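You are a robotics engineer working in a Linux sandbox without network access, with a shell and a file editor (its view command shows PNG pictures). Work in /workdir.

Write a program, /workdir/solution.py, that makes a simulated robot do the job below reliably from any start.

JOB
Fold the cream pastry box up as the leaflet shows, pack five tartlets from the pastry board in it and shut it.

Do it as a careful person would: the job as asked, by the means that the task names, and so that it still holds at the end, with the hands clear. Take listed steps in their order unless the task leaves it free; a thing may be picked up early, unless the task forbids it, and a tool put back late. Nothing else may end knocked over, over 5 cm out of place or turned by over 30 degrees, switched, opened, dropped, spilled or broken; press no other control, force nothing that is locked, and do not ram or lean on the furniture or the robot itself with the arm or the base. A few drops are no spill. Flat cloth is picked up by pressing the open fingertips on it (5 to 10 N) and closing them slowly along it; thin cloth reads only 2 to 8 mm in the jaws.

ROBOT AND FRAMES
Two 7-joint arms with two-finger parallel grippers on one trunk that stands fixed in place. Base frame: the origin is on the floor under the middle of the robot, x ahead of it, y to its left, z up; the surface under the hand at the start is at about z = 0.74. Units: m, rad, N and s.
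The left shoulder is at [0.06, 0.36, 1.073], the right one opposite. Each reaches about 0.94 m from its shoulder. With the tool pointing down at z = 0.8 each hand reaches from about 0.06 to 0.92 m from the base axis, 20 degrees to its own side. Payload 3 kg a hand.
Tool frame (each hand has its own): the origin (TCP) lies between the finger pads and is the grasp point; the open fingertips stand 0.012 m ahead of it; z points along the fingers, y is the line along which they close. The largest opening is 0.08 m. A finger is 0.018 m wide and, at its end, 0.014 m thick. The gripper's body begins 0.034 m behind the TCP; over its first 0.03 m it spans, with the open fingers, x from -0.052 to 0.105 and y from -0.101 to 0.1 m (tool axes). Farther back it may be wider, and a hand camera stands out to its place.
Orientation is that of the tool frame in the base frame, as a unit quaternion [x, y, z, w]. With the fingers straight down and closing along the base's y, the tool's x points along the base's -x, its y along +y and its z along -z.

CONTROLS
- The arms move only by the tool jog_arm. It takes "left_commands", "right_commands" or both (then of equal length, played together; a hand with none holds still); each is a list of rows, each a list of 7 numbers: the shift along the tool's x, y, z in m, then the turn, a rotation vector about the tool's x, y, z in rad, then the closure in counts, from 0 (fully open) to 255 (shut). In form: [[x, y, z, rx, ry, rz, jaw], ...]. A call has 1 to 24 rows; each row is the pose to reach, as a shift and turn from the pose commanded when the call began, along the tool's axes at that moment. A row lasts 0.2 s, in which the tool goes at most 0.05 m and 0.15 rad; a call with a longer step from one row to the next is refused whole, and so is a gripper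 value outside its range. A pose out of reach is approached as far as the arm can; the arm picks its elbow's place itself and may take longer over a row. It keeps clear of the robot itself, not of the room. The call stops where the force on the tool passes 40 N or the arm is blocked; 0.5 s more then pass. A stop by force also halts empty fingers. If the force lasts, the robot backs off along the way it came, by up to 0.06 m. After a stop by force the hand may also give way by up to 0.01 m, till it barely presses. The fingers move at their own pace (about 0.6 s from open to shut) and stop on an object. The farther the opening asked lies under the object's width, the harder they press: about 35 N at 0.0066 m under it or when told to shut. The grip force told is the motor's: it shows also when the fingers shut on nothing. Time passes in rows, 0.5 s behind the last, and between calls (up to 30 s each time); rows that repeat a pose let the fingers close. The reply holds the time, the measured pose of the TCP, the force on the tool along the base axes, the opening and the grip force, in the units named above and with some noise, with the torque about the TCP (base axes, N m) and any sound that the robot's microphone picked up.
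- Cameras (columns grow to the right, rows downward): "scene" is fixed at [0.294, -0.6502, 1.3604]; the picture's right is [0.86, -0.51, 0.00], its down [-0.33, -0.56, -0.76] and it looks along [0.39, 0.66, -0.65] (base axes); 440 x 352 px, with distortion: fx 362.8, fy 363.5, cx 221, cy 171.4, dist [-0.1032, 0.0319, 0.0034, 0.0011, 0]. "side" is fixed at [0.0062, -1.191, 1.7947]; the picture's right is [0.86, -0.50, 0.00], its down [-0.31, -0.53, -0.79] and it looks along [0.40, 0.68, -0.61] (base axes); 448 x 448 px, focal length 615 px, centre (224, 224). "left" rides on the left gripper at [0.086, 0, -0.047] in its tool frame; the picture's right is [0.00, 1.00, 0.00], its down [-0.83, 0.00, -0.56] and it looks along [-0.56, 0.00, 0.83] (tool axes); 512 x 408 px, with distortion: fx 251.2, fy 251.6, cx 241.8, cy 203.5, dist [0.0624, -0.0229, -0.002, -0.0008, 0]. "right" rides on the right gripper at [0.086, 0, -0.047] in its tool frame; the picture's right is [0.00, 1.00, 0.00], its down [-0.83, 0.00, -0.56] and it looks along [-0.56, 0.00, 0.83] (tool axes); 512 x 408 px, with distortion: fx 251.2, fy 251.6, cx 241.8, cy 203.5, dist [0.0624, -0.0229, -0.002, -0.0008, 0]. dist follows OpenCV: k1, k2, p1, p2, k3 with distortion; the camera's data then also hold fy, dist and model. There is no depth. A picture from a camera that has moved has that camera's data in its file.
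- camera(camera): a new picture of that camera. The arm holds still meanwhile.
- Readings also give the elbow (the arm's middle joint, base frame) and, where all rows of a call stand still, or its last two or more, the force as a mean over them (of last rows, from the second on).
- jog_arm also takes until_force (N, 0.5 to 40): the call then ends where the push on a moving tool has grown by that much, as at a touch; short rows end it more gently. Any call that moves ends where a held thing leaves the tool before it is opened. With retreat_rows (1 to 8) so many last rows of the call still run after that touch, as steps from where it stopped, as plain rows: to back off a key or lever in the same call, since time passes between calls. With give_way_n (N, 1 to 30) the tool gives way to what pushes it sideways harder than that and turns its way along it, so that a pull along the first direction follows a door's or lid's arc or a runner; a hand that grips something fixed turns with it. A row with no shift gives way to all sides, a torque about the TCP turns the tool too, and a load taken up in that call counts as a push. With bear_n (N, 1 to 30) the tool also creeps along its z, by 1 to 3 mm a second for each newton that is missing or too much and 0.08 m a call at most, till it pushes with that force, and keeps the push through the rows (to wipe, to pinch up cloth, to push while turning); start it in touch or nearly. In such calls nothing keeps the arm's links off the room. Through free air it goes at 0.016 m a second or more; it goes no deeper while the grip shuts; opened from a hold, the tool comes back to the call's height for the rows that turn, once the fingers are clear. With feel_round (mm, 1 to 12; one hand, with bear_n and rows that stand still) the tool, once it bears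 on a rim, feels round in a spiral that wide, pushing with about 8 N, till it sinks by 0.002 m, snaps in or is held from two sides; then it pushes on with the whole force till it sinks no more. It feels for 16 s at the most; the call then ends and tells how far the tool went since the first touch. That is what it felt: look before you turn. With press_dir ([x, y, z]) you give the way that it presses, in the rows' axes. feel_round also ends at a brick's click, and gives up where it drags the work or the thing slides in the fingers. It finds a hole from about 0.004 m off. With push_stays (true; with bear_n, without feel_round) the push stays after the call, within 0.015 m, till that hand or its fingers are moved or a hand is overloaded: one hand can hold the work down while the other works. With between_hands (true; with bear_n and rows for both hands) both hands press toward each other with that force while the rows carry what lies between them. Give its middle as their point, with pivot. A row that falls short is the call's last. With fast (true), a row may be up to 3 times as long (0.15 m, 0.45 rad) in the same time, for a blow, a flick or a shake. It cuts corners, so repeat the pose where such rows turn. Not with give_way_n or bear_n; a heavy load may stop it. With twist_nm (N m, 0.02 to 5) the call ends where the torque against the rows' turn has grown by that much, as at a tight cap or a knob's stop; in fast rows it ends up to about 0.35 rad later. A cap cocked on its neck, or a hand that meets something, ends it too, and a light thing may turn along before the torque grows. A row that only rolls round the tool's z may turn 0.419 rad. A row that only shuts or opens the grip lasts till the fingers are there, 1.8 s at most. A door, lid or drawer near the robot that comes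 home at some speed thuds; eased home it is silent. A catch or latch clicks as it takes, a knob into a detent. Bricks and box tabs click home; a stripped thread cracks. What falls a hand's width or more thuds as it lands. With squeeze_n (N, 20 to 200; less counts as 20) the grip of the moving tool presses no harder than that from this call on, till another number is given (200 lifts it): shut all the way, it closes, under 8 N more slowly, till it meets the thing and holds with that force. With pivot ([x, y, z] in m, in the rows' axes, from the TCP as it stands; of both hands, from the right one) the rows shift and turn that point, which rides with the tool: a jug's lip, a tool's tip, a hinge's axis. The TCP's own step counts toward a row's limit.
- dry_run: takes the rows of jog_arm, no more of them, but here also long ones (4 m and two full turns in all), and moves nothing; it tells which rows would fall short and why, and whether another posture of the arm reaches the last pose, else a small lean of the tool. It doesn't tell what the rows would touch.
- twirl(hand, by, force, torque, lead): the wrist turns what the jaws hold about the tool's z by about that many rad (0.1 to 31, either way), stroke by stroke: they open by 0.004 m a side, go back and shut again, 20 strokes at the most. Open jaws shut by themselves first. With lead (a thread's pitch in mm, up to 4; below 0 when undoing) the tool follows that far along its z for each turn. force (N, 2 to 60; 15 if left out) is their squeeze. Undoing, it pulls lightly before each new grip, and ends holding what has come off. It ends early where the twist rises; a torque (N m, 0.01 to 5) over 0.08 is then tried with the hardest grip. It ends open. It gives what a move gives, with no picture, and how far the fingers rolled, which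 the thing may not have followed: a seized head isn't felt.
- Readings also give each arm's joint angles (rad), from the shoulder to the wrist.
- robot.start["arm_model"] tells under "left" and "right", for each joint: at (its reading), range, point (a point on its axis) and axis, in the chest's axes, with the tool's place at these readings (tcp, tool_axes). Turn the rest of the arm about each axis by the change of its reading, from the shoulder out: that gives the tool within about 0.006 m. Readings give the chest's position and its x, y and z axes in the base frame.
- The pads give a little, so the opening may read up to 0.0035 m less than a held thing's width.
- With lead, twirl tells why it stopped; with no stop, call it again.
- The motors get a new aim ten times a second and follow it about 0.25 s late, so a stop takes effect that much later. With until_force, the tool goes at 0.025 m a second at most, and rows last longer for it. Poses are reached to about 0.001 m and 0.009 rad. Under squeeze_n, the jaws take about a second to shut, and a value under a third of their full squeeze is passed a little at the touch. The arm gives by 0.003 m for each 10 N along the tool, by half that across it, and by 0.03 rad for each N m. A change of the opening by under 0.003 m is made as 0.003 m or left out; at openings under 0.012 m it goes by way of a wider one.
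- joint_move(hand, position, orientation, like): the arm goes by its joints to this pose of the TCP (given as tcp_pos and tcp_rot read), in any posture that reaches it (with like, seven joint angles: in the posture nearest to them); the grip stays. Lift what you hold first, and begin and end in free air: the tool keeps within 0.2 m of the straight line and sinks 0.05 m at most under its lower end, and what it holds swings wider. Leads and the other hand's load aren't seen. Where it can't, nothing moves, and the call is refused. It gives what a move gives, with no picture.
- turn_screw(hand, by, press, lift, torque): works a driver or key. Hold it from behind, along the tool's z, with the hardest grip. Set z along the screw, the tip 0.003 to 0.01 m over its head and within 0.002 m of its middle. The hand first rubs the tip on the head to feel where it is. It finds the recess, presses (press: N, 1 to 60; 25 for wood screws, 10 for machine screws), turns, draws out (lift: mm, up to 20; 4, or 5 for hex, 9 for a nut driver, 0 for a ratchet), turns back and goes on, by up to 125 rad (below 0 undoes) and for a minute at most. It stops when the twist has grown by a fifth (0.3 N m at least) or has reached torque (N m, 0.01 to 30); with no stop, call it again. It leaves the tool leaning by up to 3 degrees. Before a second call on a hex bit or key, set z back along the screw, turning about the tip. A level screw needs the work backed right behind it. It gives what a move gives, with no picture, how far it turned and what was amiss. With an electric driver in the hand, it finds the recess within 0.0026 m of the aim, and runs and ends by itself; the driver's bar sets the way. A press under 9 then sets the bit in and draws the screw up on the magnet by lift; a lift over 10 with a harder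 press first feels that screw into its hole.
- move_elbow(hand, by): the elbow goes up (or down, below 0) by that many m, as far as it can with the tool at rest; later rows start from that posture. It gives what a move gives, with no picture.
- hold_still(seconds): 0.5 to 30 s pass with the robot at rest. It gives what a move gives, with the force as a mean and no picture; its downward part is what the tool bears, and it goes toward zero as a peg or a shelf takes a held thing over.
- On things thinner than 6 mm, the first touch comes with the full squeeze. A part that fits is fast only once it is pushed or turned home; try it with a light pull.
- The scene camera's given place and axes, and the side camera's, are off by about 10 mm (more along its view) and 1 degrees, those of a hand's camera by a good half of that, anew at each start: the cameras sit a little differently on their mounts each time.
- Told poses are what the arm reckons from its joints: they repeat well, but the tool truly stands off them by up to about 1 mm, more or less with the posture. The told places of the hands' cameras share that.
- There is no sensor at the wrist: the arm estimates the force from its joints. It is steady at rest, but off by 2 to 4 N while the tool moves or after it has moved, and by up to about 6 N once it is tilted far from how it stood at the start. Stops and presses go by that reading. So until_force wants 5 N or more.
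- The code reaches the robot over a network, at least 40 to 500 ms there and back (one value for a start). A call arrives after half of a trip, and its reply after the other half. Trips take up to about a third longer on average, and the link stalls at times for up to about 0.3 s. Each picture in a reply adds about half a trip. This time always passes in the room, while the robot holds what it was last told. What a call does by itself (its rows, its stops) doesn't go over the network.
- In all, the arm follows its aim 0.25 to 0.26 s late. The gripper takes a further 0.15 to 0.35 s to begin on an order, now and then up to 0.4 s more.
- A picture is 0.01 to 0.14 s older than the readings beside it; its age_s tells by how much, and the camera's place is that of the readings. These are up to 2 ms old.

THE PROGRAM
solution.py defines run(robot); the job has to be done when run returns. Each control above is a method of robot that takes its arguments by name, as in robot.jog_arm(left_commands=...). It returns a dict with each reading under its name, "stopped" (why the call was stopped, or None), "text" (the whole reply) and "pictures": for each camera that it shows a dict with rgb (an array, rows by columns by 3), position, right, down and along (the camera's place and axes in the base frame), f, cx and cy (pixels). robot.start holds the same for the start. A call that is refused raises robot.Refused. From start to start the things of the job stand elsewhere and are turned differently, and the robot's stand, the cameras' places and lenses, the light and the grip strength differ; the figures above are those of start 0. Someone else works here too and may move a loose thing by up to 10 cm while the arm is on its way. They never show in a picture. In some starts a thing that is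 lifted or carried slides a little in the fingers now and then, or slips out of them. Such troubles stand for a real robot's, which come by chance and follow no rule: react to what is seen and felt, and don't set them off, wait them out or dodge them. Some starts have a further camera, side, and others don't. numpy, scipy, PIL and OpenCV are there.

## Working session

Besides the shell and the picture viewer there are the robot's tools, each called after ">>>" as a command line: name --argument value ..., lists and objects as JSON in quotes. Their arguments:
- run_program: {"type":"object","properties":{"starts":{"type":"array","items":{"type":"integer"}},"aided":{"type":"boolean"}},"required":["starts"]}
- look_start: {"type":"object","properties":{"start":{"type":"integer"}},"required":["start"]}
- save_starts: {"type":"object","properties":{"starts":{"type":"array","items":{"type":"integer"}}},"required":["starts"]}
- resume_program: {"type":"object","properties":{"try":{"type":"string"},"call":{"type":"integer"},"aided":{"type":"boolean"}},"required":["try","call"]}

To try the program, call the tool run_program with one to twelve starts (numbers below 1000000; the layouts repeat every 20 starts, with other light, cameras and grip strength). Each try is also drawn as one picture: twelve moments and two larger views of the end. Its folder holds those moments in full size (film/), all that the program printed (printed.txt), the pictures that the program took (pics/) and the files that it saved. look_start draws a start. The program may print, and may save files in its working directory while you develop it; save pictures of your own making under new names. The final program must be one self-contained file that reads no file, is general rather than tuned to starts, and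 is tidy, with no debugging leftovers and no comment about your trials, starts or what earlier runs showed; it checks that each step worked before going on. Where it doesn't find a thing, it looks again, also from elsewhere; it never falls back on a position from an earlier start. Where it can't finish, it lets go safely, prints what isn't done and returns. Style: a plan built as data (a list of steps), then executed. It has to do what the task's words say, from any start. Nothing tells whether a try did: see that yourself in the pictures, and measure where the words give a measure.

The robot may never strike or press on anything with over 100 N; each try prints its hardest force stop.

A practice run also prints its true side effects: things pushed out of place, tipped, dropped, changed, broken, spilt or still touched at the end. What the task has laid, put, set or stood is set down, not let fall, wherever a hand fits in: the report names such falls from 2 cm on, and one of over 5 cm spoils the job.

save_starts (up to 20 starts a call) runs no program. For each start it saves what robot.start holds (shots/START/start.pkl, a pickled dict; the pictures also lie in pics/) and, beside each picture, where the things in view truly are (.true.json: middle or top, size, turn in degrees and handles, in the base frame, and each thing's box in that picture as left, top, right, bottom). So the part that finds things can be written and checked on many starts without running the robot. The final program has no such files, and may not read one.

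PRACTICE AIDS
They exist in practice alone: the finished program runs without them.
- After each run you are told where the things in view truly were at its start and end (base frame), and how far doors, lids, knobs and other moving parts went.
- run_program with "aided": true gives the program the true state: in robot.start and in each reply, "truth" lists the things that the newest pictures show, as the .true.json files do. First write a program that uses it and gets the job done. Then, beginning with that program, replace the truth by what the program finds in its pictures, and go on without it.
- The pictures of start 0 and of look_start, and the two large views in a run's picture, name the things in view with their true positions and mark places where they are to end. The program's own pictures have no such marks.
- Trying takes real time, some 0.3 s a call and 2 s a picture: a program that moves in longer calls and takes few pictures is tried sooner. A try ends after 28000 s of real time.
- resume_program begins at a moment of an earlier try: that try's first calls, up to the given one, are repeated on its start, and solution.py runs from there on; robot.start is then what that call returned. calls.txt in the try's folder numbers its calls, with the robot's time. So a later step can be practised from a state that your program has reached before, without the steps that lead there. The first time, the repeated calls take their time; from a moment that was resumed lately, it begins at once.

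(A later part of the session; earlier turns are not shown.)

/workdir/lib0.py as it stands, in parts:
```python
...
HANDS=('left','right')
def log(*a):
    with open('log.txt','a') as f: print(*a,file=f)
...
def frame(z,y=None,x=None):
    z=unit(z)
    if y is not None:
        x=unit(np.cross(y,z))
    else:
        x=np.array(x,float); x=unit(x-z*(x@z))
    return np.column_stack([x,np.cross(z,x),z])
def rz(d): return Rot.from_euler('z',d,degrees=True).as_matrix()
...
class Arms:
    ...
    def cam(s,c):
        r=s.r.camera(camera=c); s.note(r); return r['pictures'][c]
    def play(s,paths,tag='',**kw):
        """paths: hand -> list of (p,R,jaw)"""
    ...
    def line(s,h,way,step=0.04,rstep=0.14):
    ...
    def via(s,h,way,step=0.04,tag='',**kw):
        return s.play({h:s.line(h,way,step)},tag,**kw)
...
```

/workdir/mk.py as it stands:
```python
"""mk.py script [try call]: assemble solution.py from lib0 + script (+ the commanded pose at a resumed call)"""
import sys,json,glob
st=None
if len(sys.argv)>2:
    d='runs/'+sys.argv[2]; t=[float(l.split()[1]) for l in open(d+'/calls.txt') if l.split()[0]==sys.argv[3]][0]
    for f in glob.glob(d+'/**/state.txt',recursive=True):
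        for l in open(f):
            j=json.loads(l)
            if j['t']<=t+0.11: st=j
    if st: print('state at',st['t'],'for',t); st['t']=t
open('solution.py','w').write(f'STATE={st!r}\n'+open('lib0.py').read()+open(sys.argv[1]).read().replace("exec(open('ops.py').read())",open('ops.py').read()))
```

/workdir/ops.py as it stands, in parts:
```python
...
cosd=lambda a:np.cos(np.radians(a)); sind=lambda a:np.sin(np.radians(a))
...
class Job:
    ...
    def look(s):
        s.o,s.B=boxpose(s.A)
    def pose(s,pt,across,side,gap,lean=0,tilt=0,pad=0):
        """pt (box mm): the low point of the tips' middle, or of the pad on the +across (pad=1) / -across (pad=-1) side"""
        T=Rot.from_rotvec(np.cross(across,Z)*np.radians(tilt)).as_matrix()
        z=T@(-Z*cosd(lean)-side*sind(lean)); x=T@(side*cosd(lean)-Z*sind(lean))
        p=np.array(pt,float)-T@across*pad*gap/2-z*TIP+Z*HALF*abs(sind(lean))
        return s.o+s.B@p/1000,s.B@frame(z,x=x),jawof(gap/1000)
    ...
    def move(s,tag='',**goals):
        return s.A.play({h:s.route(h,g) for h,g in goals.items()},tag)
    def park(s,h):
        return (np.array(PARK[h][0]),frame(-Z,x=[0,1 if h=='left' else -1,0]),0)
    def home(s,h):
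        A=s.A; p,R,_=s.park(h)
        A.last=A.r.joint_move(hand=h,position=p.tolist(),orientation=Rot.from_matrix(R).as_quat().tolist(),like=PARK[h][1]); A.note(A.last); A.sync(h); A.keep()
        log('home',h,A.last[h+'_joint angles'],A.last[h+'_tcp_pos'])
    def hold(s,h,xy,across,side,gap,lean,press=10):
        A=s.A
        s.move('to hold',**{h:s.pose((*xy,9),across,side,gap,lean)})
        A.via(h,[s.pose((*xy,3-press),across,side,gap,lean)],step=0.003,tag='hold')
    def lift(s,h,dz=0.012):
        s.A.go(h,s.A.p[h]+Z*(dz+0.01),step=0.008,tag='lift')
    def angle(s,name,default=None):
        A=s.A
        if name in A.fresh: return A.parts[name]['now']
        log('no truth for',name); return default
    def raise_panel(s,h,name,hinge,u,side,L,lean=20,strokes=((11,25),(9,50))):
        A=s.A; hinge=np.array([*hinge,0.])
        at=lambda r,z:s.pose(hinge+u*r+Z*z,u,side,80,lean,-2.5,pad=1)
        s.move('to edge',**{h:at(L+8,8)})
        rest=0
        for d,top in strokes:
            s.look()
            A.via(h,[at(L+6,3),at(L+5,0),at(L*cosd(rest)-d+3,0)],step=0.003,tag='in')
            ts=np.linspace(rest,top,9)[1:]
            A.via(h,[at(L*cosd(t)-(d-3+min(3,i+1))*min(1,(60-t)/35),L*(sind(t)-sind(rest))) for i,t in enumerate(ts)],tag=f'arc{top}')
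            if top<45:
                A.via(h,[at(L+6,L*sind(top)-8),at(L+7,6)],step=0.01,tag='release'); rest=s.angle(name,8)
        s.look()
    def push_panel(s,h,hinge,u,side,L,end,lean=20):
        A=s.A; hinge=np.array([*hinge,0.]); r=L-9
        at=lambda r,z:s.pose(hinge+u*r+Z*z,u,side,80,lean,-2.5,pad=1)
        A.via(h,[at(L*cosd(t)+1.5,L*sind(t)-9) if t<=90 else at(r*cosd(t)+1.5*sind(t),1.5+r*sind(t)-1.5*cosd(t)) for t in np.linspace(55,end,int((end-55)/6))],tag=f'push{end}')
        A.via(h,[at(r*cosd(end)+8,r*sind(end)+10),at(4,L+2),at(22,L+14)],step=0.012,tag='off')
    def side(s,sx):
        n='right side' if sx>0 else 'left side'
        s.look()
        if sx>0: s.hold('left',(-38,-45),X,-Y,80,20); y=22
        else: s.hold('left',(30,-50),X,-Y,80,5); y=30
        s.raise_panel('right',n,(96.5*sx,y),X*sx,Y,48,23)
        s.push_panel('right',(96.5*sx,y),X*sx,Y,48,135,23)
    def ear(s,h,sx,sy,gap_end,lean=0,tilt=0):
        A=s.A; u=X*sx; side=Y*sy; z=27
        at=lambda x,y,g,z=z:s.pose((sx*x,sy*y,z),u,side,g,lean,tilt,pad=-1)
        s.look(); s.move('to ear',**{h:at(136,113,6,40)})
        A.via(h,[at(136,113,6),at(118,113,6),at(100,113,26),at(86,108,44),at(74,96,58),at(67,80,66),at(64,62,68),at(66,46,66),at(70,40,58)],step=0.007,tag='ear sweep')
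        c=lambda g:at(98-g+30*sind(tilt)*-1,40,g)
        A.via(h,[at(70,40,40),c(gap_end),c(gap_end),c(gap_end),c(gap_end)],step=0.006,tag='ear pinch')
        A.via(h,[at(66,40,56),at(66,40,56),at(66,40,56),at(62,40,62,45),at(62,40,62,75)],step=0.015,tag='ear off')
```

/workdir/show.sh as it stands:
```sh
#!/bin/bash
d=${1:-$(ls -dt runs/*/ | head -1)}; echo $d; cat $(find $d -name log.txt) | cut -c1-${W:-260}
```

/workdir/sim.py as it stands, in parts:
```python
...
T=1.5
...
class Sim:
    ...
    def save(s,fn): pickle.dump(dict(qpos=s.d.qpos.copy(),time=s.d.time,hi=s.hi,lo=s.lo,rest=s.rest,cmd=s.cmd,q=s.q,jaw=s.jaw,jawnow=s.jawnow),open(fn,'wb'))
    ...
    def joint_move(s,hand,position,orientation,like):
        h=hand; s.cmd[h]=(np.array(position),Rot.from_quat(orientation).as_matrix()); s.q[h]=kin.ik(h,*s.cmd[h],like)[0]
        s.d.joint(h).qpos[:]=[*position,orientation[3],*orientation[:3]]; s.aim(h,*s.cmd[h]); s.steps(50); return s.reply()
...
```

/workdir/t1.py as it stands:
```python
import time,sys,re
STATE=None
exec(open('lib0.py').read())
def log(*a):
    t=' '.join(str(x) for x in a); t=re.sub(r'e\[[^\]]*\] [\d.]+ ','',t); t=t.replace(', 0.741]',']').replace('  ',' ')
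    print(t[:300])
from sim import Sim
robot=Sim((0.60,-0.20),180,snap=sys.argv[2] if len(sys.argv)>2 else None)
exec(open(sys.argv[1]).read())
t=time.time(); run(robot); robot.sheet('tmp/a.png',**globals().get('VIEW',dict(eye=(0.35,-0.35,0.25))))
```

```bash
cd /workdir && python3 - <<'E'
s=open('ops.py').read()
a=s.index('    def ear(')
s=s[:a]+'''    def ear(s,h,sx,sy,end=150,lean=0,z=20):
        A=s.A; u=X*sx; side=Y*sy
        at=lambda x,y,z=z:s.pose((sx*x,sy*y,z),u,side,80,lean,0,pad=1)
        def on(f):
            if f<=90: r=42+6*f/90; hx=99+5*f/90; return at(hx-r*sind(f)+1.5*cosd(f),71+r*cosd(f)+1.5*sind(f)+8.7)
            r=34+4*(f-90)/60; return at(104.5-r*sind(f)/0.92+1.5*cosd(f)-14,71+r*cosd(f)+1.5*sind(f)+8.7)
        s.look(); s.move('to ear',**{h:at(122,121.7,40)})
        A.via(h,[at(122,121.7)]+[on(f) for f in (*range(0,91,15),*np.linspace(105,end,5))],step=0.008,tag='ear sweep')
        A.via(h,[on(f) for f in (130,110,90,70)]+[(on(70)[0]+Z*0.055,)],step=0.015,tag='ear off')
'''
open('ops.py','w').write(s)
E
cat > e.py <<'E'
exec(open('ops.py').read())
def run(robot):
    J=Job(robot); A=J.A
    J.home('left'); J.home('right')
    J.side(1); J.lift('left'); J.move(right=J.pose((0,120,120),X,Y,80,20)); J.side(-1); J.lift('left')
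    J.move(right=J.pose((0,150,120),X,Y,80,0))
    if hasattr(robot,'save'): robot.save('tmp/sides.pkl')
    J.hold('left',(0,-105),X,-Y,80,8,press=7)
    J.ear('right',1,1); J.ear('right',-1,1)
    J.move(left=J.pose((0,-150,120),X,-Y,80,0),right=J.pose((0,135,120),X,Y,80,10))
    J.hold('right',(0,110),X,Y,80,15,press=7)
    J.ear('left',1,-1); J.ear('left',-1,-1,lean=8)
    J.move(left=J.pose((0,-150,120),X,-Y,80,0))
    if hasattr(robot,'save'): robot.save('tmp/ears.pkl')
E
python3 t1.py e.py | sed 's/| box [^t]*t/t/; s/[LR].pad.|\(box\|lid\|back wall\|front wall\) [0-9]*,* *//g' | grep -E 'CLEAR|REACH|FORCE|body|cam|block|off|ear' | cut -c1-250
```

```text
[21.2] off r: F[ 0. 0. -0.] g80.0 t0 RS=71 {R.pada|right side 4}
[44.3] off r: F[-0. 0. -0.] g80.0 t0 LS=71 RS=71 {L.fingera|box 4, L.fingerb|box 3, R.padb|left side 4}
[52.0] to ear r: F[ 0. -0. 0.] g80.0 t0 LS=71 RS=71 WT=1 {}
[57.3] ear sweep r: F[ 1.1 -1.  0.1] g79.8 t0 LS=71 RBE=148 RS=65 WT=1 {R.pada|right back ear 1, R.fingera|right back ear 3}
[59.6] ear off r: F[ 0. -0. -0.] g80.0 t0 LS=71 RBE=82 RS=71 WT=1 {R.fingera|right back ear 1, }
[61.3] to ear r: F[-0. 0. 0.] g80.0 t0 LS=71 RBE=81 RS=71 WT=1 {}
[66.6] ear sweep r: F[-1.1 -1.  0.1] g79.8 t0 LBE=148 LS=65 RBE=81 RS=71 WT=1 {R.padb|left back ear 1, R.fingerb|left back ear 3}
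[68.9] ear off r: F[-0. -0. -0.] g80.0 t0 LBE=82 LS=71 RBE=81 RS=71 WT=1 {R.fingerb|left back ear 1, }
[74.5] to ear l: F[0. 0. 0.] g80.0 t0 LBE=82 LS=71 RBE=81 RS=71 {}
[79.9] ear sweep l: F[1.1 1. 0.1] g79.8 t0 LBE=82 LS=71 RBE=81 RFE=148 RS=65 {L.padb|right front ear 1, L.fingerb|right front ear 3}
[82.2] ear off l: F[ 0. 0. -0.] g80.0 t0 LBE=82 LS=71 RBE=81 RFE=82 RS=71 {L.fingerb|right front ear 1, }
[83.9] to ear l: F[-0. -0. 0.] g80.0 t0 LBE=82 LS=71 RBE=81 RFE=81 RS=71 {}
[89.2] ear sweep l: F[-0.8 1.1 0.4] g79.8 t0 LBE=82 LFE=147 LS=67 RBE=81 RFE=81 RS=71 {L.pada|left front ear 1, L.fingera|left front ear 2}
[91.5] ear off l: F[-0. 0. -0.] g80.0 t0 LBE=82 LFE=81 LS=71 RBE=81 RFE=81 RS=71 {L.fingera|left front ear 1, }
```

```bash
cd /workdir && cat >> ops.py <<'E'
    def yaw(s): return np.degrees(np.arctan2(s.B[1,0],s.B[0,0]))%360
    def drag(s,d):
        A=s.A; h='right'; d=np.array([*d,0.]); b=s.B.T
        s.hold(h,(b@(-d*1000*0.12))[:2],b@X,b@-Y,80,20,press=4)
        A.play({h:A.line(h,[(A.p[h]+d/0.82,)],0.006)},'drag')
        s.lift(h); s.look()
    def swing(s,a):
        A=s.A; h='right'; sx=np.sign(a); u=X*sx
        at=lambda r,z:s.pose((sx*r,215,z),u,Y,80,10,-5,pad=1)
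        s.move('to swing',**{h:at(141,10)})
        A.via(h,[at(140,3),at(139,0),at(132,0)],step=0.003,tag='in')
        c=s.o+s.B@np.array([0,-0.04,0]); p,R=A.p[h],A.R[h]
        A.play({h:[(c+rz(t)@(p-c),rz(t)@R,0) for t in np.linspace(0,a,int(abs(a)/2)+2)[1:]]},'swing')
        A.via(h,[(A.p[h]+rz(a)@s.B@u*0.005,),(A.p[h]+rz(a)@s.B@u*0.005+Z*0.02,)],step=0.01,tag='off'); s.look()
    def place(s,goal=(0.60,-0.205)):
        for k in range(8):
            d=np.array(goal)-s.o[:2]; a=180-s.yaw(); n=np.linalg.norm(d); log('place',d,a)
            if n>(0.012 if abs(a)<3 else 0.03): s.drag(d*min(1,0.16/n))
            elif abs(a)>=3: s.swing(np.clip(a,-35,35))
            else: return
E
cat > e.py <<'E'
exec(open('ops.py').read())
def run(robot):
    J=Job(robot); A=J.A
    J.home('left'); J.home('right'); A.cam('scene'); J.look()
    J.place()
    J.move(right=J.park('right'))
E
python3 mk.py e.py
```

```text
(no output)
```

>>> run_program --starts '[0]' --aided true

```text
start 0: the program ran to its end; ended at 35 s after 17 calls; force stops 1, the hardest at 40 N; side effects: none; picture: runs/018_start0/film.png
truly, at the start (base frame, m): cream pastry box middle [0.665, -0.058, 0.741], turned 169.0 degrees; tartlet middle [0.637, 0.191, 0.761], turned -83.0 degrees; cream pastry box inside top [0.665, -0.059, 0.743], turned 169.0 degrees; tartlet middle [0.717, 0.164, 0.761], turned -58.0 degrees; tartlet middle [0.557, 0.217, 0.761], turned -108.0 degrees; tartlet middle [0.702, 0.253, 0.761], turned -8.0 degrees; tartlet middle [0.622, 0.28, 0.761], turned -33.0 degrees; cream pastry box back wall middle [0.646, -0.154, 0.741], turned to -0.0 degrees (shut 90.0, open 0.0); cream pastry box right back ear middle [0.528, -0.131, 0.741], turned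 to 0.0 degrees (shut 90.0, open 0.0); cream pastry box right lid wing middle [0.52, -0.228, 0.741], turned to 0.0 degrees (shut 90.0, open 0.0); cream pastry box lid middle [0.629, -0.246, 0.741], turned to 0.0 degrees (shut 90.0, open 0.0); cream pastry box right side middle [0.546, -0.035, 0.741], turned to 0.0 degrees (shut 90.0, open 0.0); cream pastry box lid flap middle [0.612, -0.333, 0.741], turned to 0.0 degrees (shut 90.0, open 0.0); cream pastry box left back ear middle [0.765, -0.176, 0.741], turned to 0.0 degrees (shut 90.0, open 0.0); cream pastry box left lid wing middle [0.736, -0.269, 0.741], turned to 0.0 degrees (shut 90.0, open 0.0); cream pastry box left side middle [0.783, -0.081, 0.741], turned to 0.0 degrees (shut 90.0, open 0.0)
truly, at the end (base frame, m): cream pastry box middle [0.604, -0.206, 0.742], turned 179.0 degrees; tartlet middle [0.637, 0.191, 0.761], turned -83.0 degrees; cream pastry box inside top [0.604, -0.208, 0.743], turned 179.0 degrees; tartlet middle [0.717, 0.164, 0.761], turned -58.0 degrees; tartlet middle [0.557, 0.217, 0.761], turned -108.0 degrees; tartlet middle [0.702, 0.253, 0.761], turned -8.0 degrees; tartlet middle [0.622, 0.28, 0.761], turned -33.0 degrees; cream pastry box lid middle [0.602, -0.397, 0.742], turned to 0.0 degrees (shut 90.0, open 0.0); cream pastry box lid flap middle [0.601, -0.486, 0.742], turned to 0.0 degrees (shut 90.0, open 0.0); cream pastry box left lid wing middle [0.712, -0.402, 0.742], turned to 0.0 degrees (shut 90.0, open 0.0); cream pastry box inner wall middle [0.606, -0.054, 0.742], turned to 0.0 degrees (shut 90.0, open 0.0); cream pastry box back wall middle [0.603, -0.304, 0.742], turned to -0.0 degrees (shut 90.0, open 0.0); cream pastry box right lid wing middle [0.492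, -0.399, 0.741], turned to -0.0 degrees (shut 90.0, open 0.0); cream pastry box wall top middle [0.606, -0.08, 0.742], turned to 0.0 degrees (shut 90.0, open 0.0); cream pastry box left back ear middle [0.724, -0.305, 0.742], turned to 0.0 degrees (shut 90.0, open 0.0); cream pastry box front wall middle [0.606, -0.108, 0.742], turned to 0.0 degrees (shut 90.0, open 0.0)
truly, parts that move: cream pastry box back wall turns from 90 (shut) to 0 (open) degrees: -0 at the start, -0 to -0 on the way, -0 at the end; cream pastry box right back ear turns from 90 (shut) to 0 (open) degrees: 0 at the start, 0 to 0 on the way, 0 at the end; cream pastry box right lid wing turns from 90 (shut) to 0 (open) degrees: 0 at the start, 0 to 0 on the way, -0 at the end; cream pastry box lid turns from 90 (shut) to 0 (open) degrees: 0 at the start, 0 to 0 on the way, 0 at the end; cream pastry box right side turns from 90 (shut) to 0 (open) degrees: 0 at the start, 0 to 0 on the way, 0 at the end; cream pastry box lid flap turns from 90 (shut) to 0 (open) degrees: 0 at the start, 0 to 0 on the way, 0 at the end; cream pastry box left back ear turns from 90 (shut) to 0 (open) degrees: 0 at the start, 0 to 0 on the way, 0 at the end; cream pastry box left lid wing turns from 90 (shut) to 0 (open) degrees: 0 at the start, 0 to 0 on the way, 0 at the end
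```

```bash
cd /workdir && ./show.sh
```

```text
runs/018_start0/
home left [-0.171, 0.51, 0.733, 1.934, -0.442, 0.864, -0.78] [0.5998, 0.0598, 0.9198]
home right [-1.25, 0.653, 1.213, 2.108, -0.78, 0.946, -1.162] [0.6202, -0.4205, 0.9202]
place [-0.06492729 -0.14712194] 10.829591693555415
[8.5] to hold r: e[1.7 0.8 0.6] 0.4 F[-0.9  0.9  0.7] g80.0  | box [0.665, -0.058, 0.741] 169.0 t0 
[9.9] hold r: e[2.2 0.5 4. ] 0.3 F[-1.5 -1.   7.5] g80.0  | box [0.665, -0.058, 0.741] 169.0 t0 
[15.4] drag r: e[1.7 2.8 4.1] 0.6 F[0.2 3.4 7.2] g79.8  | box [0.617, -0.164, 0.741] 174.0 t0 
[17.8] drag r: e[1.6 2.5 4.1] 0.5 F[0.6 3.9 9.4] g80.0  | box [0.598, -0.205, 0.741] 176.0 t0 
[19.0] lift r: e[ 0.2  0.6 -0.2] 0.5 F[-0.7  1.9  2. ] g80.0  | box [0.598, -0.206, 0.742] 176.0 t0 
place [0.00200101 0.00063188] 3.885183043760037
[21.7] to swing r: e[ 0.6  1.5 -0.3] 0.3 F[0.8 0.9 1. ] g80.0  | box [0.598, -0.206, 0.742] 176.0 t0 
[23.9] in r: e[-0.6  1.3  0.8] 0.7 F[-3.5 -0.4  8.6] g80.0  | box [0.598, -0.206, 0.742] 176.0 t0 
[24.9] swing r: e[-14.5   7.4   0.7] 3.7 F[0.6 1.3 0.4] g80.0  | box [0.599, -0.205, 0.742] 177.0 t0  stopped in row 2 (right hand): the force on the tool passed its limit at 40 N (the readings are from after the stop)
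[26.3] off r: e[-0.2  0.4 -0.5] 0.2 F[-0.8  2.2  1.5] g80.0  | box [0.599, -0.205, 0.742] 177.0 t0 
place [0.00081678 0.00042457] 3.3408541148420454
[28.1] to swing r: e[-0.1  0.5 -0. ] 0.3 F[1.9 2.2 1. ] g80.0  | box [0.599, -0.205, 0.742] 177.0 t0 
[30.4] in r: e[-0.4 -0.3  1.3] 0.5 F[-1.1  1.5  7. ] g80.0  | box [0.599, -0.205, 0.742] 177.0 t0 
[31.4] swing r: e[ 0.1 -0.1  1. ] 0.4 F[-1.4  1.1  6.1] g80.0  | box [0.604, -0.206, 0.742] 179.0 t0 
[32.8] off r: e[ 0.1 -0.1 -0.6] 0.2 F[-0.6  2.2  0.3] g80.0  | box [0.604, -0.206, 0.742] 179.0 t0 
place [-0.00443237  0.00102978] 0.7082431936170224
[34.8]  r: e[-1.3  0.4  0.8] 0.4 F[0.5 0.4 0.7] g80.0  | box [0.604, -0.206, 0.742] 179.0 t0 
```

```bash
cd /workdir && ls runs/018_start0 runs/018_start0/film && cat runs/018_start0/calls.txt | tail -8
```

```text
runs/018_start0:
calls.txt
film
film.png
log.txt
pics
printed.txt
solution.py
state.txt

runs/018_start0/film:
00_0s.png
01_5s.png
02_5s.png
03_5s.png
04_15s.png
05_15s.png
06_22s.png
07_22s.png
08_28s.png
09_35s.png
10_35s.png
11_35s.png
10 23.9 s jog_arm
11 24.9 s jog_arm
12 26.3 s jog_arm
13 28.1 s jog_arm
14 30.4 s jog_arm
15 31.4 s jog_arm
16 32.8 s jog_arm
17 34.8 s jog_arm
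```

View /workdir/runs/018_start0/film.png

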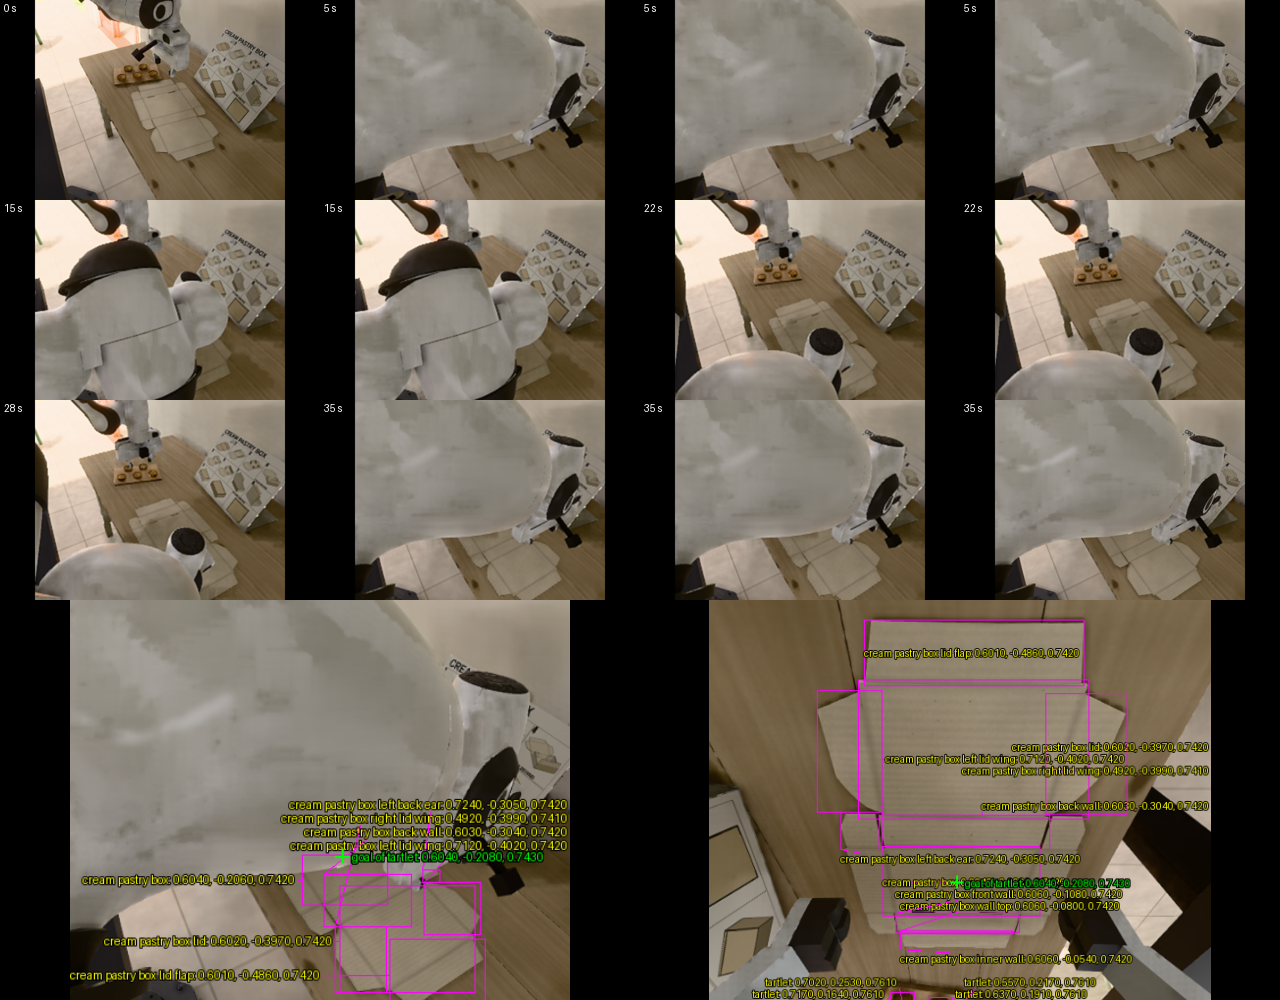

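```bash
cd /workdir && python3 - <<'E'
s=open('ops.py').read()
s=s.replace("u,Y,80,10,-5,pad=1)","u,Y,80,10,-2.5,pad=1)").replace("[at(140,3),at(139,0),at(132,0)]","[at(140,4),at(139,1.3),at(132,1.3)]")
s=s.replace("[at(L+6,3),at(L+5,0),at(L*cosd(rest)-d+3,0)]","[at(L+6,3),at(L+5,0.6),at(L*cosd(rest)-d+3,0.6)]")
open('ops.py','w').write(s)
E
cat > e.py <<'E'
exec(open('ops.py').read())
def run(robot):
    J=Job(robot); A=J.A
    J.side(1); J.lift('left'); J.move(right=J.pose((0,120,120),X,Y,80,20)); J.side(-1); J.lift('left')
    J.move(right=J.pose((0,150,120),X,Y,80,0)); J.look()
    J.hold('left',(0,-105),X,-Y,80,8,press=7)
    J.ear('right',1,1); J.ear('right',-1,1)
    J.move(left=J.pose((0,-150,120),X,-Y,80,0),right=J.pose((0,135,120),X,Y,80,10)); J.look()
    J.hold('right',(0,110),X,Y,80,15,press=7)
    J.ear('left',1,-1); J.ear('left',-1,-1,lean=8)
    J.move(left=J.pose((0,-150,120),X,-Y,80,0))
E
python3 mk.py e.py 018_start0 17
```

```text
state at 34.8 for 34.8
```

>>> resume_program --try "018_start0" --call 17 --aided true

```text
start 0: the program ran to its end; ended at 133 s after 42 calls; force stops 1, the hardest at 40 N; side effects: tart box back is still touched; picture: runs/019_start0/film.png
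truly, at the start (base frame, m): cream pastry box middle [0.665, -0.058, 0.741], turned 169.0 degrees; tartlet middle [0.637, 0.191, 0.761], turned -83.0 degrees; cream pastry box inside top [0.665, -0.059, 0.743], turned 169.0 degrees; tartlet middle [0.717, 0.164, 0.761], turned -58.0 degrees; tartlet middle [0.557, 0.217, 0.761], turned -108.0 degrees; tartlet middle [0.702, 0.253, 0.761], turned -8.0 degrees; tartlet middle [0.622, 0.28, 0.761], turned -33.0 degrees; cream pastry box back wall middle [0.646, -0.154, 0.741], turned to -0.0 degrees (shut 90.0, open 0.0); cream pastry box right back ear middle [0.528, -0.131, 0.741], turned to 0.0 degrees (shut 90.0, open 0.0); cream pastry box right lid wing middle [0.52, -0.228, 0.741], turned to 0.0 degrees (shut 90.0, open 0.0); cream pastry box lid middle [0.629, -0.246, 0.741], turned to 0.0 degrees (shut 90.0, open 0.0); cream pastry box right side middle [0.546, -0.035, 0.741], turned to 0.0 degrees (shut 90.0, open 0.0); cream pastry box lid flap middle [0.612, -0.333, 0.741], turned to 0.0 degrees (shut 90.0, open 0.0); cream pastry box left back ear middle [0.765, -0.176, 0.741], turned to 0.0 degrees (shut 90.0, open 0.0); cream pastry box left lid wing middle [0.736, -0.269, 0.741], turned to 0.0 degrees (shut 90.0, open 0.0); cream pastry box left side middle [0.783, -0.081, 0.741], turned to 0.0 degrees (shut 90.0, open 0.0)
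truly, at the end (base frame, m): cream pastry box middle [0.616, -0.206, 0.742], turned -178.0 degrees; tartlet middle [0.637, 0.191, 0.761], turned -83.0 degrees; cream pastry box inside top [0.616, -0.207, 0.743], turned -178.0 degrees; tartlet middle [0.717, 0.164, 0.761], turned -58.0 degrees; tartlet middle [0.557, 0.217, 0.761], turned -108.0 degrees; tartlet middle [0.702, 0.253, 0.761], turned -8.0 degrees; tartlet middle [0.622, 0.28, 0.761], turned -33.0 degrees; cream pastry box back wall middle [0.62, -0.304, 0.741], turned to -0.0 degrees (shut 90.0, open 0.0); cream pastry box lid middle [0.624, -0.397, 0.742], turned to 0.1 degrees (shut 90.0, open 0.0); cream pastry box right back ear middle [0.5, -0.308, 0.742], turned to 0.0 degrees (shut 90.0, open 0.0); cream pastry box left back ear middle [0.74, -0.298, 0.742], turned to 0.0 degrees (shut 90.0, open 0.0); cream pastry box inner wall middle [0.61, -0.053, 0.742], turned to 0.0 degrees (shut 90.0, open 0.0); cream pastry box wall top middle [0.611, -0.08, 0.742], turned to 0.2 degrees (shut 90.0, open 0.0); cream pastry box right lid wing middle [0.514, -0.404, 0.742], turned to 0.0 degrees (shut 90.0, open 0.0); cream pastry box left lid wing middle [0.734, -0.395, 0.742], turned to 0.0 degrees (shut 90.0, open 0.0); cream pastry box front wall middle [0.612, -0.107, 0.741], turned to -0.0 degrees (shut 90.0, open 0.0)
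truly, parts that move: cream pastry box back wall turns from 90 (shut) to 0 (open) degrees: -0 at the start, -0 to -0 on the way, -0 at the end; cream pastry box right back ear turns from 90 (shut) to 0 (open) degrees: 0 at the start, 0 to 0 on the way, 0 at the end; cream pastry box right lid wing turns from 90 (shut) to 0 (open) degrees: 0 at the start, 0 to 0 on the way, 0 at the end; cream pastry box lid turns from 90 (shut) to 0 (open) degrees: 0 at the start, 0 to 0.1 on the way, 0.1 at the end; cream pastry box right side turns from 90 (shut) to 0 (open) degrees: 0 at the start, 0 to 0.1 on the way, 0.1 at the end; cream pastry box lid flap turns from 90 (shut) to 0 (open) degrees: 0 at the start, 0 to 0 on the way, 0 at the end; cream pastry box left back ear turns from 90 (shut) to 0 (open) degrees: 0 at the start, 0 to 0 on the way, 0 at the end; cream pastry box left lid wing turns from 90 (shut) to 0 (open) degrees: 0 at the start, 0 to 0 on the way, 0 at the end
```

```bash
cd /workdir && ./show.sh | sed 's/, 0.74[0-9]\]/]/; s/  */ /g'
```

```text
runs/019_start0/
state restored
[37.2] to hold l: e[ 0.8 -0. 0.6] 0.2 F[-0.6 1.4 1. ] g80.0 | box [0.604, -0.206] 179.0 t0 
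[39.1] hold l: e[ 1.5 -0.4 10.2] 0.2 F[-8. 4.9 19.5] g80.0 | box [0.605, -0.207] 179.0 t0 
[41.5] to edge r: e[-0.6 0.3 -0.1] 0.5 F[-0.6 2. 1.4] g80.0 | box [0.605, -0.207] 179.0 t0 
[43.8] in r: e[-3.5 -0.8 0.2] 0.4 F[-8.1 -2.3 3.1] g80.0 | box [0.609, -0.206] 180.0 t0 
[46.0] arc25 r: e[-1.1 0.1 0.3] 0.6 F[0.7 1.9 0.7] g80.0 | box [0.612, -0.205] -179.0 t0 
[47.4] release r: e[-0.2 0.6 -0.3] 0.6 F[0.6 1.8 0.8] g80.0 | box [0.612, -0.205] -179.0 t0 
[49.9] in r: e[-4.3 -0. -0.1] 0.5 F[-10.8 -2.6 3.9] g80.0 | box [0.613, -0.205] -179.0 t0 
[52.1] arc50 r: e[-1.1 -0. -0.2] 0.6 F[0.6 1.4 0.7] g80.0 | box [0.617, -0.204] -178.0 t0 
[55.3] push135 r: e[-0.8 0.6 0.3] 0.6 F[-0.3 0.6 1. ] g80.0 | box [0.617, -0.204] -178.0 t0 
[57.2] off r: e[-0.9 0.2 -0. ] 0.3 F[-0.6 2. 0.6] g80.0 | box [0.617, -0.204] -178.0 t0 
[58.4] lift l: e[1. 0.5 0.4] 0.2 F[-0.5 -0.4 -0.3] g80.0 | box [0.615, -0.204] -177.0 t0 
[60.0] r: e[-0.9 0.1 0.5] 0.4 F[-0.7 1.3 1.6] g80.0 | box [0.615, -0.204] -177.0 t0 
[62.3] to hold l: e[ 0.8 -0.3 0.8] 0.4 F[-0.6 0.4 0.8] g80.0 | box [0.615, -0.204] -177.0 t0 
[64.1] hold l: e[ 1.3 -1.2 9.9] 0.3 F[-3.9 3. 16.9] g80.0 | box [0.616, -0.205] -178.0 t0 
[66.3] to edge r: e[-0.6 0.5 1.5] 0.6 F[-0.1 0.3 1. ] g80.0 | box [0.616, -0.205] -178.0 t0 
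[68.5] in r: e[0. 0.4 2.2] 0.8 F[0.3 0.5 1.9] g80.0 | box [0.616, -0.205] -178.0 t0 
[70.7] arc25 r: e[-0.4 0.5 1.1] 0.6 F[0.8 1.3 0.2] g80.0 | box [0.616, -0.205] -178.0 t0 
[72.2] release r: e[-0.6 1.2 1.5] 0.4 F[0.6 3.6 0.5] g80.0 | box [0.616, -0.205] -178.0 t0 
[74.2] in r: e[-0.2 0.5 2.3] 0.7 F[1.2 2.2 1.1] g80.0 | box [0.616, -0.206] -178.0 t0 
[76.5] arc50 r: e[-0.7 0.5 1.6] 0.6 F[-0.2 1.8 0.9] g80.0 | box [0.616, -0.206] -178.0 t0 
[79.7] push135 r: e[-0.4 0.1 1.1] 0.5 F[1. 0.9 0.5] g80.0 | box [0.616, -0.206] -178.0 t0 
[81.5] off r: e[-1.1 0.7 1.4] 0.4 F[0.6 1.5 1. ] g80.0 | box [0.616, -0.206] -178.0 t0 
[82.8] lift l: e[1.6 0.4 0.3] 0.4 F[-0.2 0.5 -1.8] g80.0 | box [0.616, -0.206] -178.0 t0 
[84.6] r: e[-1.1 0.1 0.9] 0.4 F[-0.1 0.8 -0.2] g80.0 | box [0.616, -0.206] -178.0 t0 
[86.8] to hold l: e[0.5 0.4 0.7] 0.5 F[0.6 0.9 2.5] g80.0 | box [0.616, -0.206] -178.0 t0 
[88.5] hold l: e[ 1.3 -0.4 7.2] 0.5 F[-3.7 3.2 14.6] g80.0 | box [0.616, -0.206] -178.0 t0 
[89.9] to ear r: e[-0.8 0.5 0.1] 0.4 F[0.4 0.7 1.3] g80.0 | box [0.616, -0.206] -178.0 t0 
[95.3] ear sweep r: e[0.2 0. 1.1] 0.4 F[-0.1 0.9 1.3] g80.0 | box [0.616, -0.206] -178.0 t0 
[97.8] ear off r: e[0. 0.5 1.2] 0.4 F[-0.5 -0.1 0.8] g80.0 | box [0.616, -0.206] -178.0 t0 
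[99.6] to ear r: e[-0.2 0.7 1.4] 0.2 F[1.4 1.1 1. ] g80.0 | box [0.616, -0.206] -178.0 t0 
[105.1] ear sweep r: e[-0.7 0.6 1.1] 0.3 F[1. 1.2 0.6] g80.0 | box [0.616, -0.206] -178.0 t0 
[107.5] ear off r: e[-1.2 0.3 0.9] 0.3 F[-0.7 -0.8 0.1] g80.0 | box [0.616, -0.206] -178.0 t0 
[109.1] l: e[1.1 0.5 0.7] 0.5 F[-1. -0.3 -0.1] g80.0 r: e[-0.4 0.7 1.3] 0.5 F[ 0.4 -0.2 0.6] g80.0 | box [0.616, -0.206] -178.0 t0 
[110.6] to hold r: e[-0.2 0.2 0.5] 0.3 F[-0.1 1. 1.8] g80.0 | box [0.616, -0.206] -178.0 t0 
[112.2] hold r: e[-0.2 0.6 6.7] 0.3 F[-4.8 -0.1 15.8] g80.0 | box [0.616, -0.206] -178.0 t0 
[113.8] to ear l: e[ 0. -0.2 0.6] 0.5 F[-1. 1.5 -0.1] g80.0 | box [0.616, -0.206] -178.0 t0 
[119.2] ear sweep l: e[ 1. 1. -0.1] 0.5 F[-1.2 0.3 0.1] g80.0 | box [0.616, -0.206] -178.0 t0 
[121.7] ear off l: e[0.3 0.4 0.6] 0.5 F[-0.7 1.3 -0.9] g80.0 | box [0.616, -0.206] -178.0 t0 
[123.5] to ear l: e[ 0.6 -0.1 2.1] 0.3 F[ 0.9 -0.8 1.7] g80.0 | box [0.616, -0.206] -178.0 t0 
[129.0] ear sweep l: e[-0.3 0.8 0.5] 0.2 F[ 0.8 -0.6 2.1] g80.0 | box [0.616, -0.206] -178.0 t0 
[131.4] ear off l: e[0.5 0.8 0.5] 0.1 F[-1.7 0.2 -1.3] g80.0 | box [0.616, -0.206] -178.0 t0 
[132.9] l: e[0.3 0.4 0.5] 0.3 F[ 0.6 1.6 -0.7] g80.0 | box [0.616, -0.206] -178.0 t0 
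```

```bash
cd /workdir && python3 - <<'E'
s=open('ops.py').read()
a=s.index('    def raise_panel('); b=s.index('    def push_panel(')
s=s[:a]+'''    def err(s,h): return s.B.T@(np.array(s.A.last[h+'_tcp_pos'])-s.A.p[h])*1000
    def crack(s,h,name,hinge,u,side,L,d=12,top=25,lean=0):
        A=s.A; hinge=np.array([*hinge,0.])
        at=lambda r,z:s.pose(hinge+u*r+Z*z,u,side,80,lean,-2.5,pad=1)
        s.move('to edge',**{h:at(L+8,8)})
        for z in (-1.2,0.5,-2,-1.2):
            s.look(); e=s.err(h); z-=e[2]
            A.via(h,[at(L+5,3),at(L+5,z),at(L-d+3,z)],step=0.003,tag='in')
            ts=np.linspace(0,top,9)[1:]
            A.via(h,[at(L*cosd(t)-(d-3+min(3,i+1))*min(1,(60-t)/35),L*sind(t)+z) for i,t in enumerate(ts)],tag=f'arc{top}')
            held=(s.err(h)-e)@u
            A.via(h,[at(L+6,L*sind(top)-8),at(L+8,8)],step=0.01,tag='release')
            if held>1.5: return True
        raise SystemExit
    def raise_panel(s,h,name,hinge,u,side,L,lean=20,d=9,top=50):
        A=s.A; hinge=np.array([*hinge,0.]); s.look(); rest=s.angle(name,8)
        at=lambda r,z:s.pose(hinge+u*r+Z*z,u,side,80,lean,-2.5,pad=1)
        A.via(h,[at(L+8,8)],tag='regrip'); z=1.5-s.err(h)[2]
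        A.via(h,[at(L+5,z),at(L*cosd(rest)-d+3,z)],step=0.003,tag='in')
        ts=np.linspace(rest,top,9)[1:]
        A.via(h,[at(L*cosd(t)-(d-3+min(3,i+1))*min(1,(60-t)/35),L*(sind(t)-sind(rest))) for i,t in enumerate(ts)],tag=f'arc{top}')
        s.look()
'''+s[b:]
a=s.index('    def side('); b=s.index('    def ear(')
s=s[:a]+'''    def side(s,sx):
        n='right side' if sx>0 else 'left side'
        s.look()
        if sx>0: s.hold('left',(-38,-45),X,-Y,80,12,13); y=28
        else: s.hold('left',(30,-50),X,-Y,80,5,13); y=34
        s.crack('right',n,(96.5*sx,y-10),X*sx,Y,48)
        s.raise_panel('right',n,(96.5*sx,y),X*sx,Y,48,23)
        s.push_panel('right',(96.5*sx,y),X*sx,Y,48,135,23)
'''+s[b:]
open('ops.py','w').write(s)
E
python3 t1.py e.py | sed 's/| box [^t]*t/t/; s/[LR].pad.|\(box\|lid\|back wall\|front wall\) [0-9]*,* *//g' | grep -E 'CLEAR|REACH|FORCE|body|cam|block|off' | cut -c1-250; python3 mk.py e.py 018_start0 17
```

```text
[3.5] to hold l: F[-0. -0. 0.] g80.0 t0 CLEAR -7 barend hand CLEAR 7 barend hand {}
[9.0] to edge r: F[0. 0. 0.] g80.0 t0 CLEAR 7 barend block CLEAR 7 barend block {}
[24.6] off r: F[ 0. 0. -0.] g80.0 t0 RS=71 {R.pada|right side 4}
[33.1] to edge r: F[-0. -0. 0.] g80.0 t0 RS=71 CLEAR -8 l7 barend ..3.. CLEAR -23 l7 barend CLEAR -23 l7 barend {L.fingera|box 5, L.fingerb|box 5, }
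[35.4] in r: F[15.9 -2.2 3.2] g81.1 t0 RS=71 CLEAR -24 l6b barend ..9.. CLEAR -31 l6b barend CLEAR -31 l6b barend {L.fingera|box 5, L.fingerb|box 5, R.fingerb|table 5, R.padb|left side 16}
[37.5] arc25 r: F[18.1 -3.2 4.3] g81.2 t0 LS=25 RS=71 CLEAR -30 l6b barend ..8.. CLEAR -30 l6b barend CLEAR -29 l7 barend {L.fingera|box 6, L.fingerb|box 5, R.padb|left side 19}
[38.8] release r: F[-0. -0. 0.] g80.0 t0 LS=8 RS=71 CLEAR -28 l7 barend ..4.. CLEAR -28 l7 barend CLEAR -23 l7 barend {L.fingera|box 6, L.fingerb|box 5, R.padb|left side 12}
[39.8] regrip r: F[ 0. 0. -0.] g80.0 t0 LS=8 RS=71 CLEAR -2 l7 barend {L.fingera|box 6, L.fingerb|box 5, }
[48.6] off r: F[-0. 0. -0.] g80.0 t0 LS=71 RS=71 {L.fingera|box 6, L.fingerb|box 5, R.padb|left side 4}
[63.9] ear off r: F[ 0. -0. -0.] g80.0 t0 LS=71 RBE=82 RS=71 WT=1 {R.fingera|right back ear 1, }
[73.2] ear off r: F[-0. -0. -0.] g80.0 t0 LBE=82 LS=71 RBE=81 RS=71 WT=1 {R.fingerb|left back ear 1, }
[86.7] ear off l: F[ 0. 0. -0.] g80.0 t0 LBE=82 LS=71 RBE=81 RFE=82 RS=71 {L.fingerb|right front ear 1, }
[96.0] ear off l: F[-0. 0. -0.] g80.0 t0 LBE=82 LFE=81 LS=71 RBE=81 RFE=81 RS=71 {L.fingera|left front ear 1, }
state at 34.8 for 34.8
```

```bash
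cd /workdir && python3 - <<'E'
s=open('t1.py').read()
s=s.replace("t=time.time();","""if len(sys.argv)<3:
    for h in HANDS: robot.start=robot.joint_move(h,PARK[h][0],Rot.from_matrix(frame(-Z,x=[0,1 if h=='left' else -1,0])).as_quat(),PARK[h][1])
t=time.time();""")
open('t1.py','w').write(s)
E
cat > f.sh <<'E'
#!/bin/bash
python3 t1.py "$@" | sed 's/| box [^t]*t/t/; s/[LR].\(pad\|finger\).|\(box\|lid\|back wall\|front wall\) [0-9]*,* *//g' | grep -E "CLEAR|REACH|FORCE|body|cam|block|${G:-XXX}" | cut -c1-250
E
chmod +x f.sh; ./f.sh e.py
```

```text
[30.6] to edge r: F[-0. -0. 0.] g80.0 t0 RS=71 CLEAR 0 l7 barend CLEAR -2 l6b barend {}
[32.9] in r: F[15.9 -2.2 3.2] g81.1 t0 RS=71 CLEAR -3 l6b barend ..9.. CLEAR -5 l6b barend CLEAR -5 l6b barend {R.fingerb|table 5, R.padb|left side 16}
[35.0] arc25 r: F[18.1 -3.2 4.3] g81.2 t0 LS=25 RS=71 CLEAR -5 l6b barend ..8.. CLEAR -5 l6b barend CLEAR -2 l7 barend {R.padb|left side 19}
[36.3] release r: F[-0. -0. 0.] g80.0 t0 LS=8 RS=71 CLEAR -3 l7 barend ..4.. CLEAR -3 l7 barend CLEAR -2 l6b barend {R.padb|left side 12}
```

```bash
cd /workdir && sed -i "s/s.crack('right',n,(96.5\*sx,y-10),X\*sx,Y,48)/s.crack('right',n,(96.5*sx,y-10),X*sx,Y,48,lean=0 if sx>0 else 7)/" ops.py && ./f.sh e.py; python3 mk.py e.py 018_start0 17
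cat > show.sh <<'E'
#!/bin/bash
d=${D:-$(ls -dt runs/*/ | head -1)}; echo $d; cat $(find $d -name log.txt) | sed 's/, 0.74[0-2]\]/]/; s/  */ /g; s/ g80.0//; s/ t0//; s/box //' | grep -vE "${V:-XXX}" | cut -c1-${W:-260}
E
```

```text
state at 34.8 for 34.8
```

>>> resume_program --try "018_start0" --call 17 --aided true

```text
start 0: the program ran to its end; ended at 158 s after 53 calls; force stops 0; side effects: tart box back is still touched; picture: runs/020_start0/film.png
truly, at the start (base frame, m): cream pastry box middle [0.665, -0.058, 0.741], turned 169.0 degrees; tartlet middle [0.637, 0.191, 0.761], turned -83.0 degrees; cream pastry box inside top [0.665, -0.059, 0.743], turned 169.0 degrees; tartlet middle [0.717, 0.164, 0.761], turned -58.0 degrees; tartlet middle [0.557, 0.217, 0.761], turned -108.0 degrees; tartlet middle [0.702, 0.253, 0.761], turned -8.0 degrees; tartlet middle [0.622, 0.28, 0.761], turned -33.0 degrees; cream pastry box back wall middle [0.646, -0.154, 0.741], turned to -0.0 degrees (shut 90.0, open 0.0); cream pastry box right back ear middle [0.528, -0.131, 0.741], turned to 0.0 degrees (shut 90.0, open 0.0); cream pastry box right lid wing middle [0.52, -0.228, 0.741], turned to 0.0 degrees (shut 90.0, open 0.0); cream pastry box lid middle [0.629, -0.246, 0.741], turned to 0.0 degrees (shut 90.0, open 0.0); cream pastry box right side middle [0.546, -0.035, 0.741], turned to 0.0 degrees (shut 90.0, open 0.0); cream pastry box lid flap middle [0.612, -0.333, 0.741], turned to 0.0 degrees (shut 90.0, open 0.0); cream pastry box left back ear middle [0.765, -0.176, 0.741], turned to 0.0 degrees (shut 90.0, open 0.0); cream pastry box left lid wing middle [0.736, -0.269, 0.741], turned to 0.0 degrees (shut 90.0, open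 0.0); cream pastry box left side middle [0.783, -0.081, 0.741], turned to 0.0 degrees (shut 90.0, open 0.0)
truly, at the end (base frame, m): cream pastry box middle [0.608, -0.208, 0.742], turned 178.0 degrees; tartlet middle [0.637, 0.191, 0.761], turned -83.0 degrees; cream pastry box inside top [0.608, -0.21, 0.743], turned 178.0 degrees; tartlet middle [0.717, 0.164, 0.761], turned -58.0 degrees; tartlet middle [0.557, 0.217, 0.761], turned -108.0 degrees; tartlet middle [0.702, 0.253, 0.761], turned -8.0 degrees; tartlet middle [0.622, 0.28, 0.761], turned -33.0 degrees; cream pastry box back wall middle [0.605, -0.306, 0.741], turned to -0.0 degrees (shut 90.0, open 0.0); cream pastry box lid middle [0.602, -0.399, 0.742], turned to 0.1 degrees (shut 90.0, open 0.0); cream pastry box right back ear middle [0.522, -0.283, 0.774], turned to 75.5 degrees (shut 90.0, open 0.0); cream pastry box left back ear middle [0.692, -0.288, 0.776], turned to 75.5 degrees (shut 90.0, open 0.0); cream pastry box inner wall middle [0.612, -0.055, 0.742], turned to -0.0 degrees (shut 90.0, open 0.0); cream pastry box wall top middle [0.612, -0.082, 0.742], turned to 0.1 degrees (shut 90.0, open 0.0); cream pastry box left lid wing middle [0.712, -0.405, 0.742], turned to 0.0 degrees (shut 90.0, open 0.0); cream pastry box right lid wing middle [0.492, -0.399, 0.742], turned to 0.0 degrees (shut 90.0, open 0.0); cream pastry box front wall middle [0.611, -0.11, 0.742], turned to 0.0 degrees (shut 90.0, open 0.0)
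truly, parts that move: cream pastry box back wall turns from 90 (shut) to 0 (open) degrees: -0 at the start, -0.1 to -0 on the way, -0 at the end; cream pastry box right back ear turns from 90 (shut) to 0 (open) degrees: 0 at the start, 0 to 149.4 on the way, 75.5 at the end; cream pastry box right lid wing turns from 90 (shut) to 0 (open) degrees: 0 at the start, 0 to 0 on the way, 0 at the end; cream pastry box lid turns from 90 (shut) to 0 (open) degrees: 0 at the start, 0 to 0.1 on the way, 0.1 at the end; cream pastry box right side turns from 90 (shut) to 0 (open) degrees: 0 at the start, 0 to 133.1 on the way, 64.1 at the end; cream pastry box lid flap turns from 90 (shut) to 0 (open) degrees: 0 at the start, 0 to 0 on the way, 0 at the end; cream pastry box left back ear turns from 90 (shut) to 0 (open) degrees: 0 at the start, 0 to 148.5 on the way, 75.5 at the end; cream pastry box left lid wing turns from 90 (shut) to 0 (open) degrees: 0 at the start, 0 to 0 on the way, 0 at the end
```

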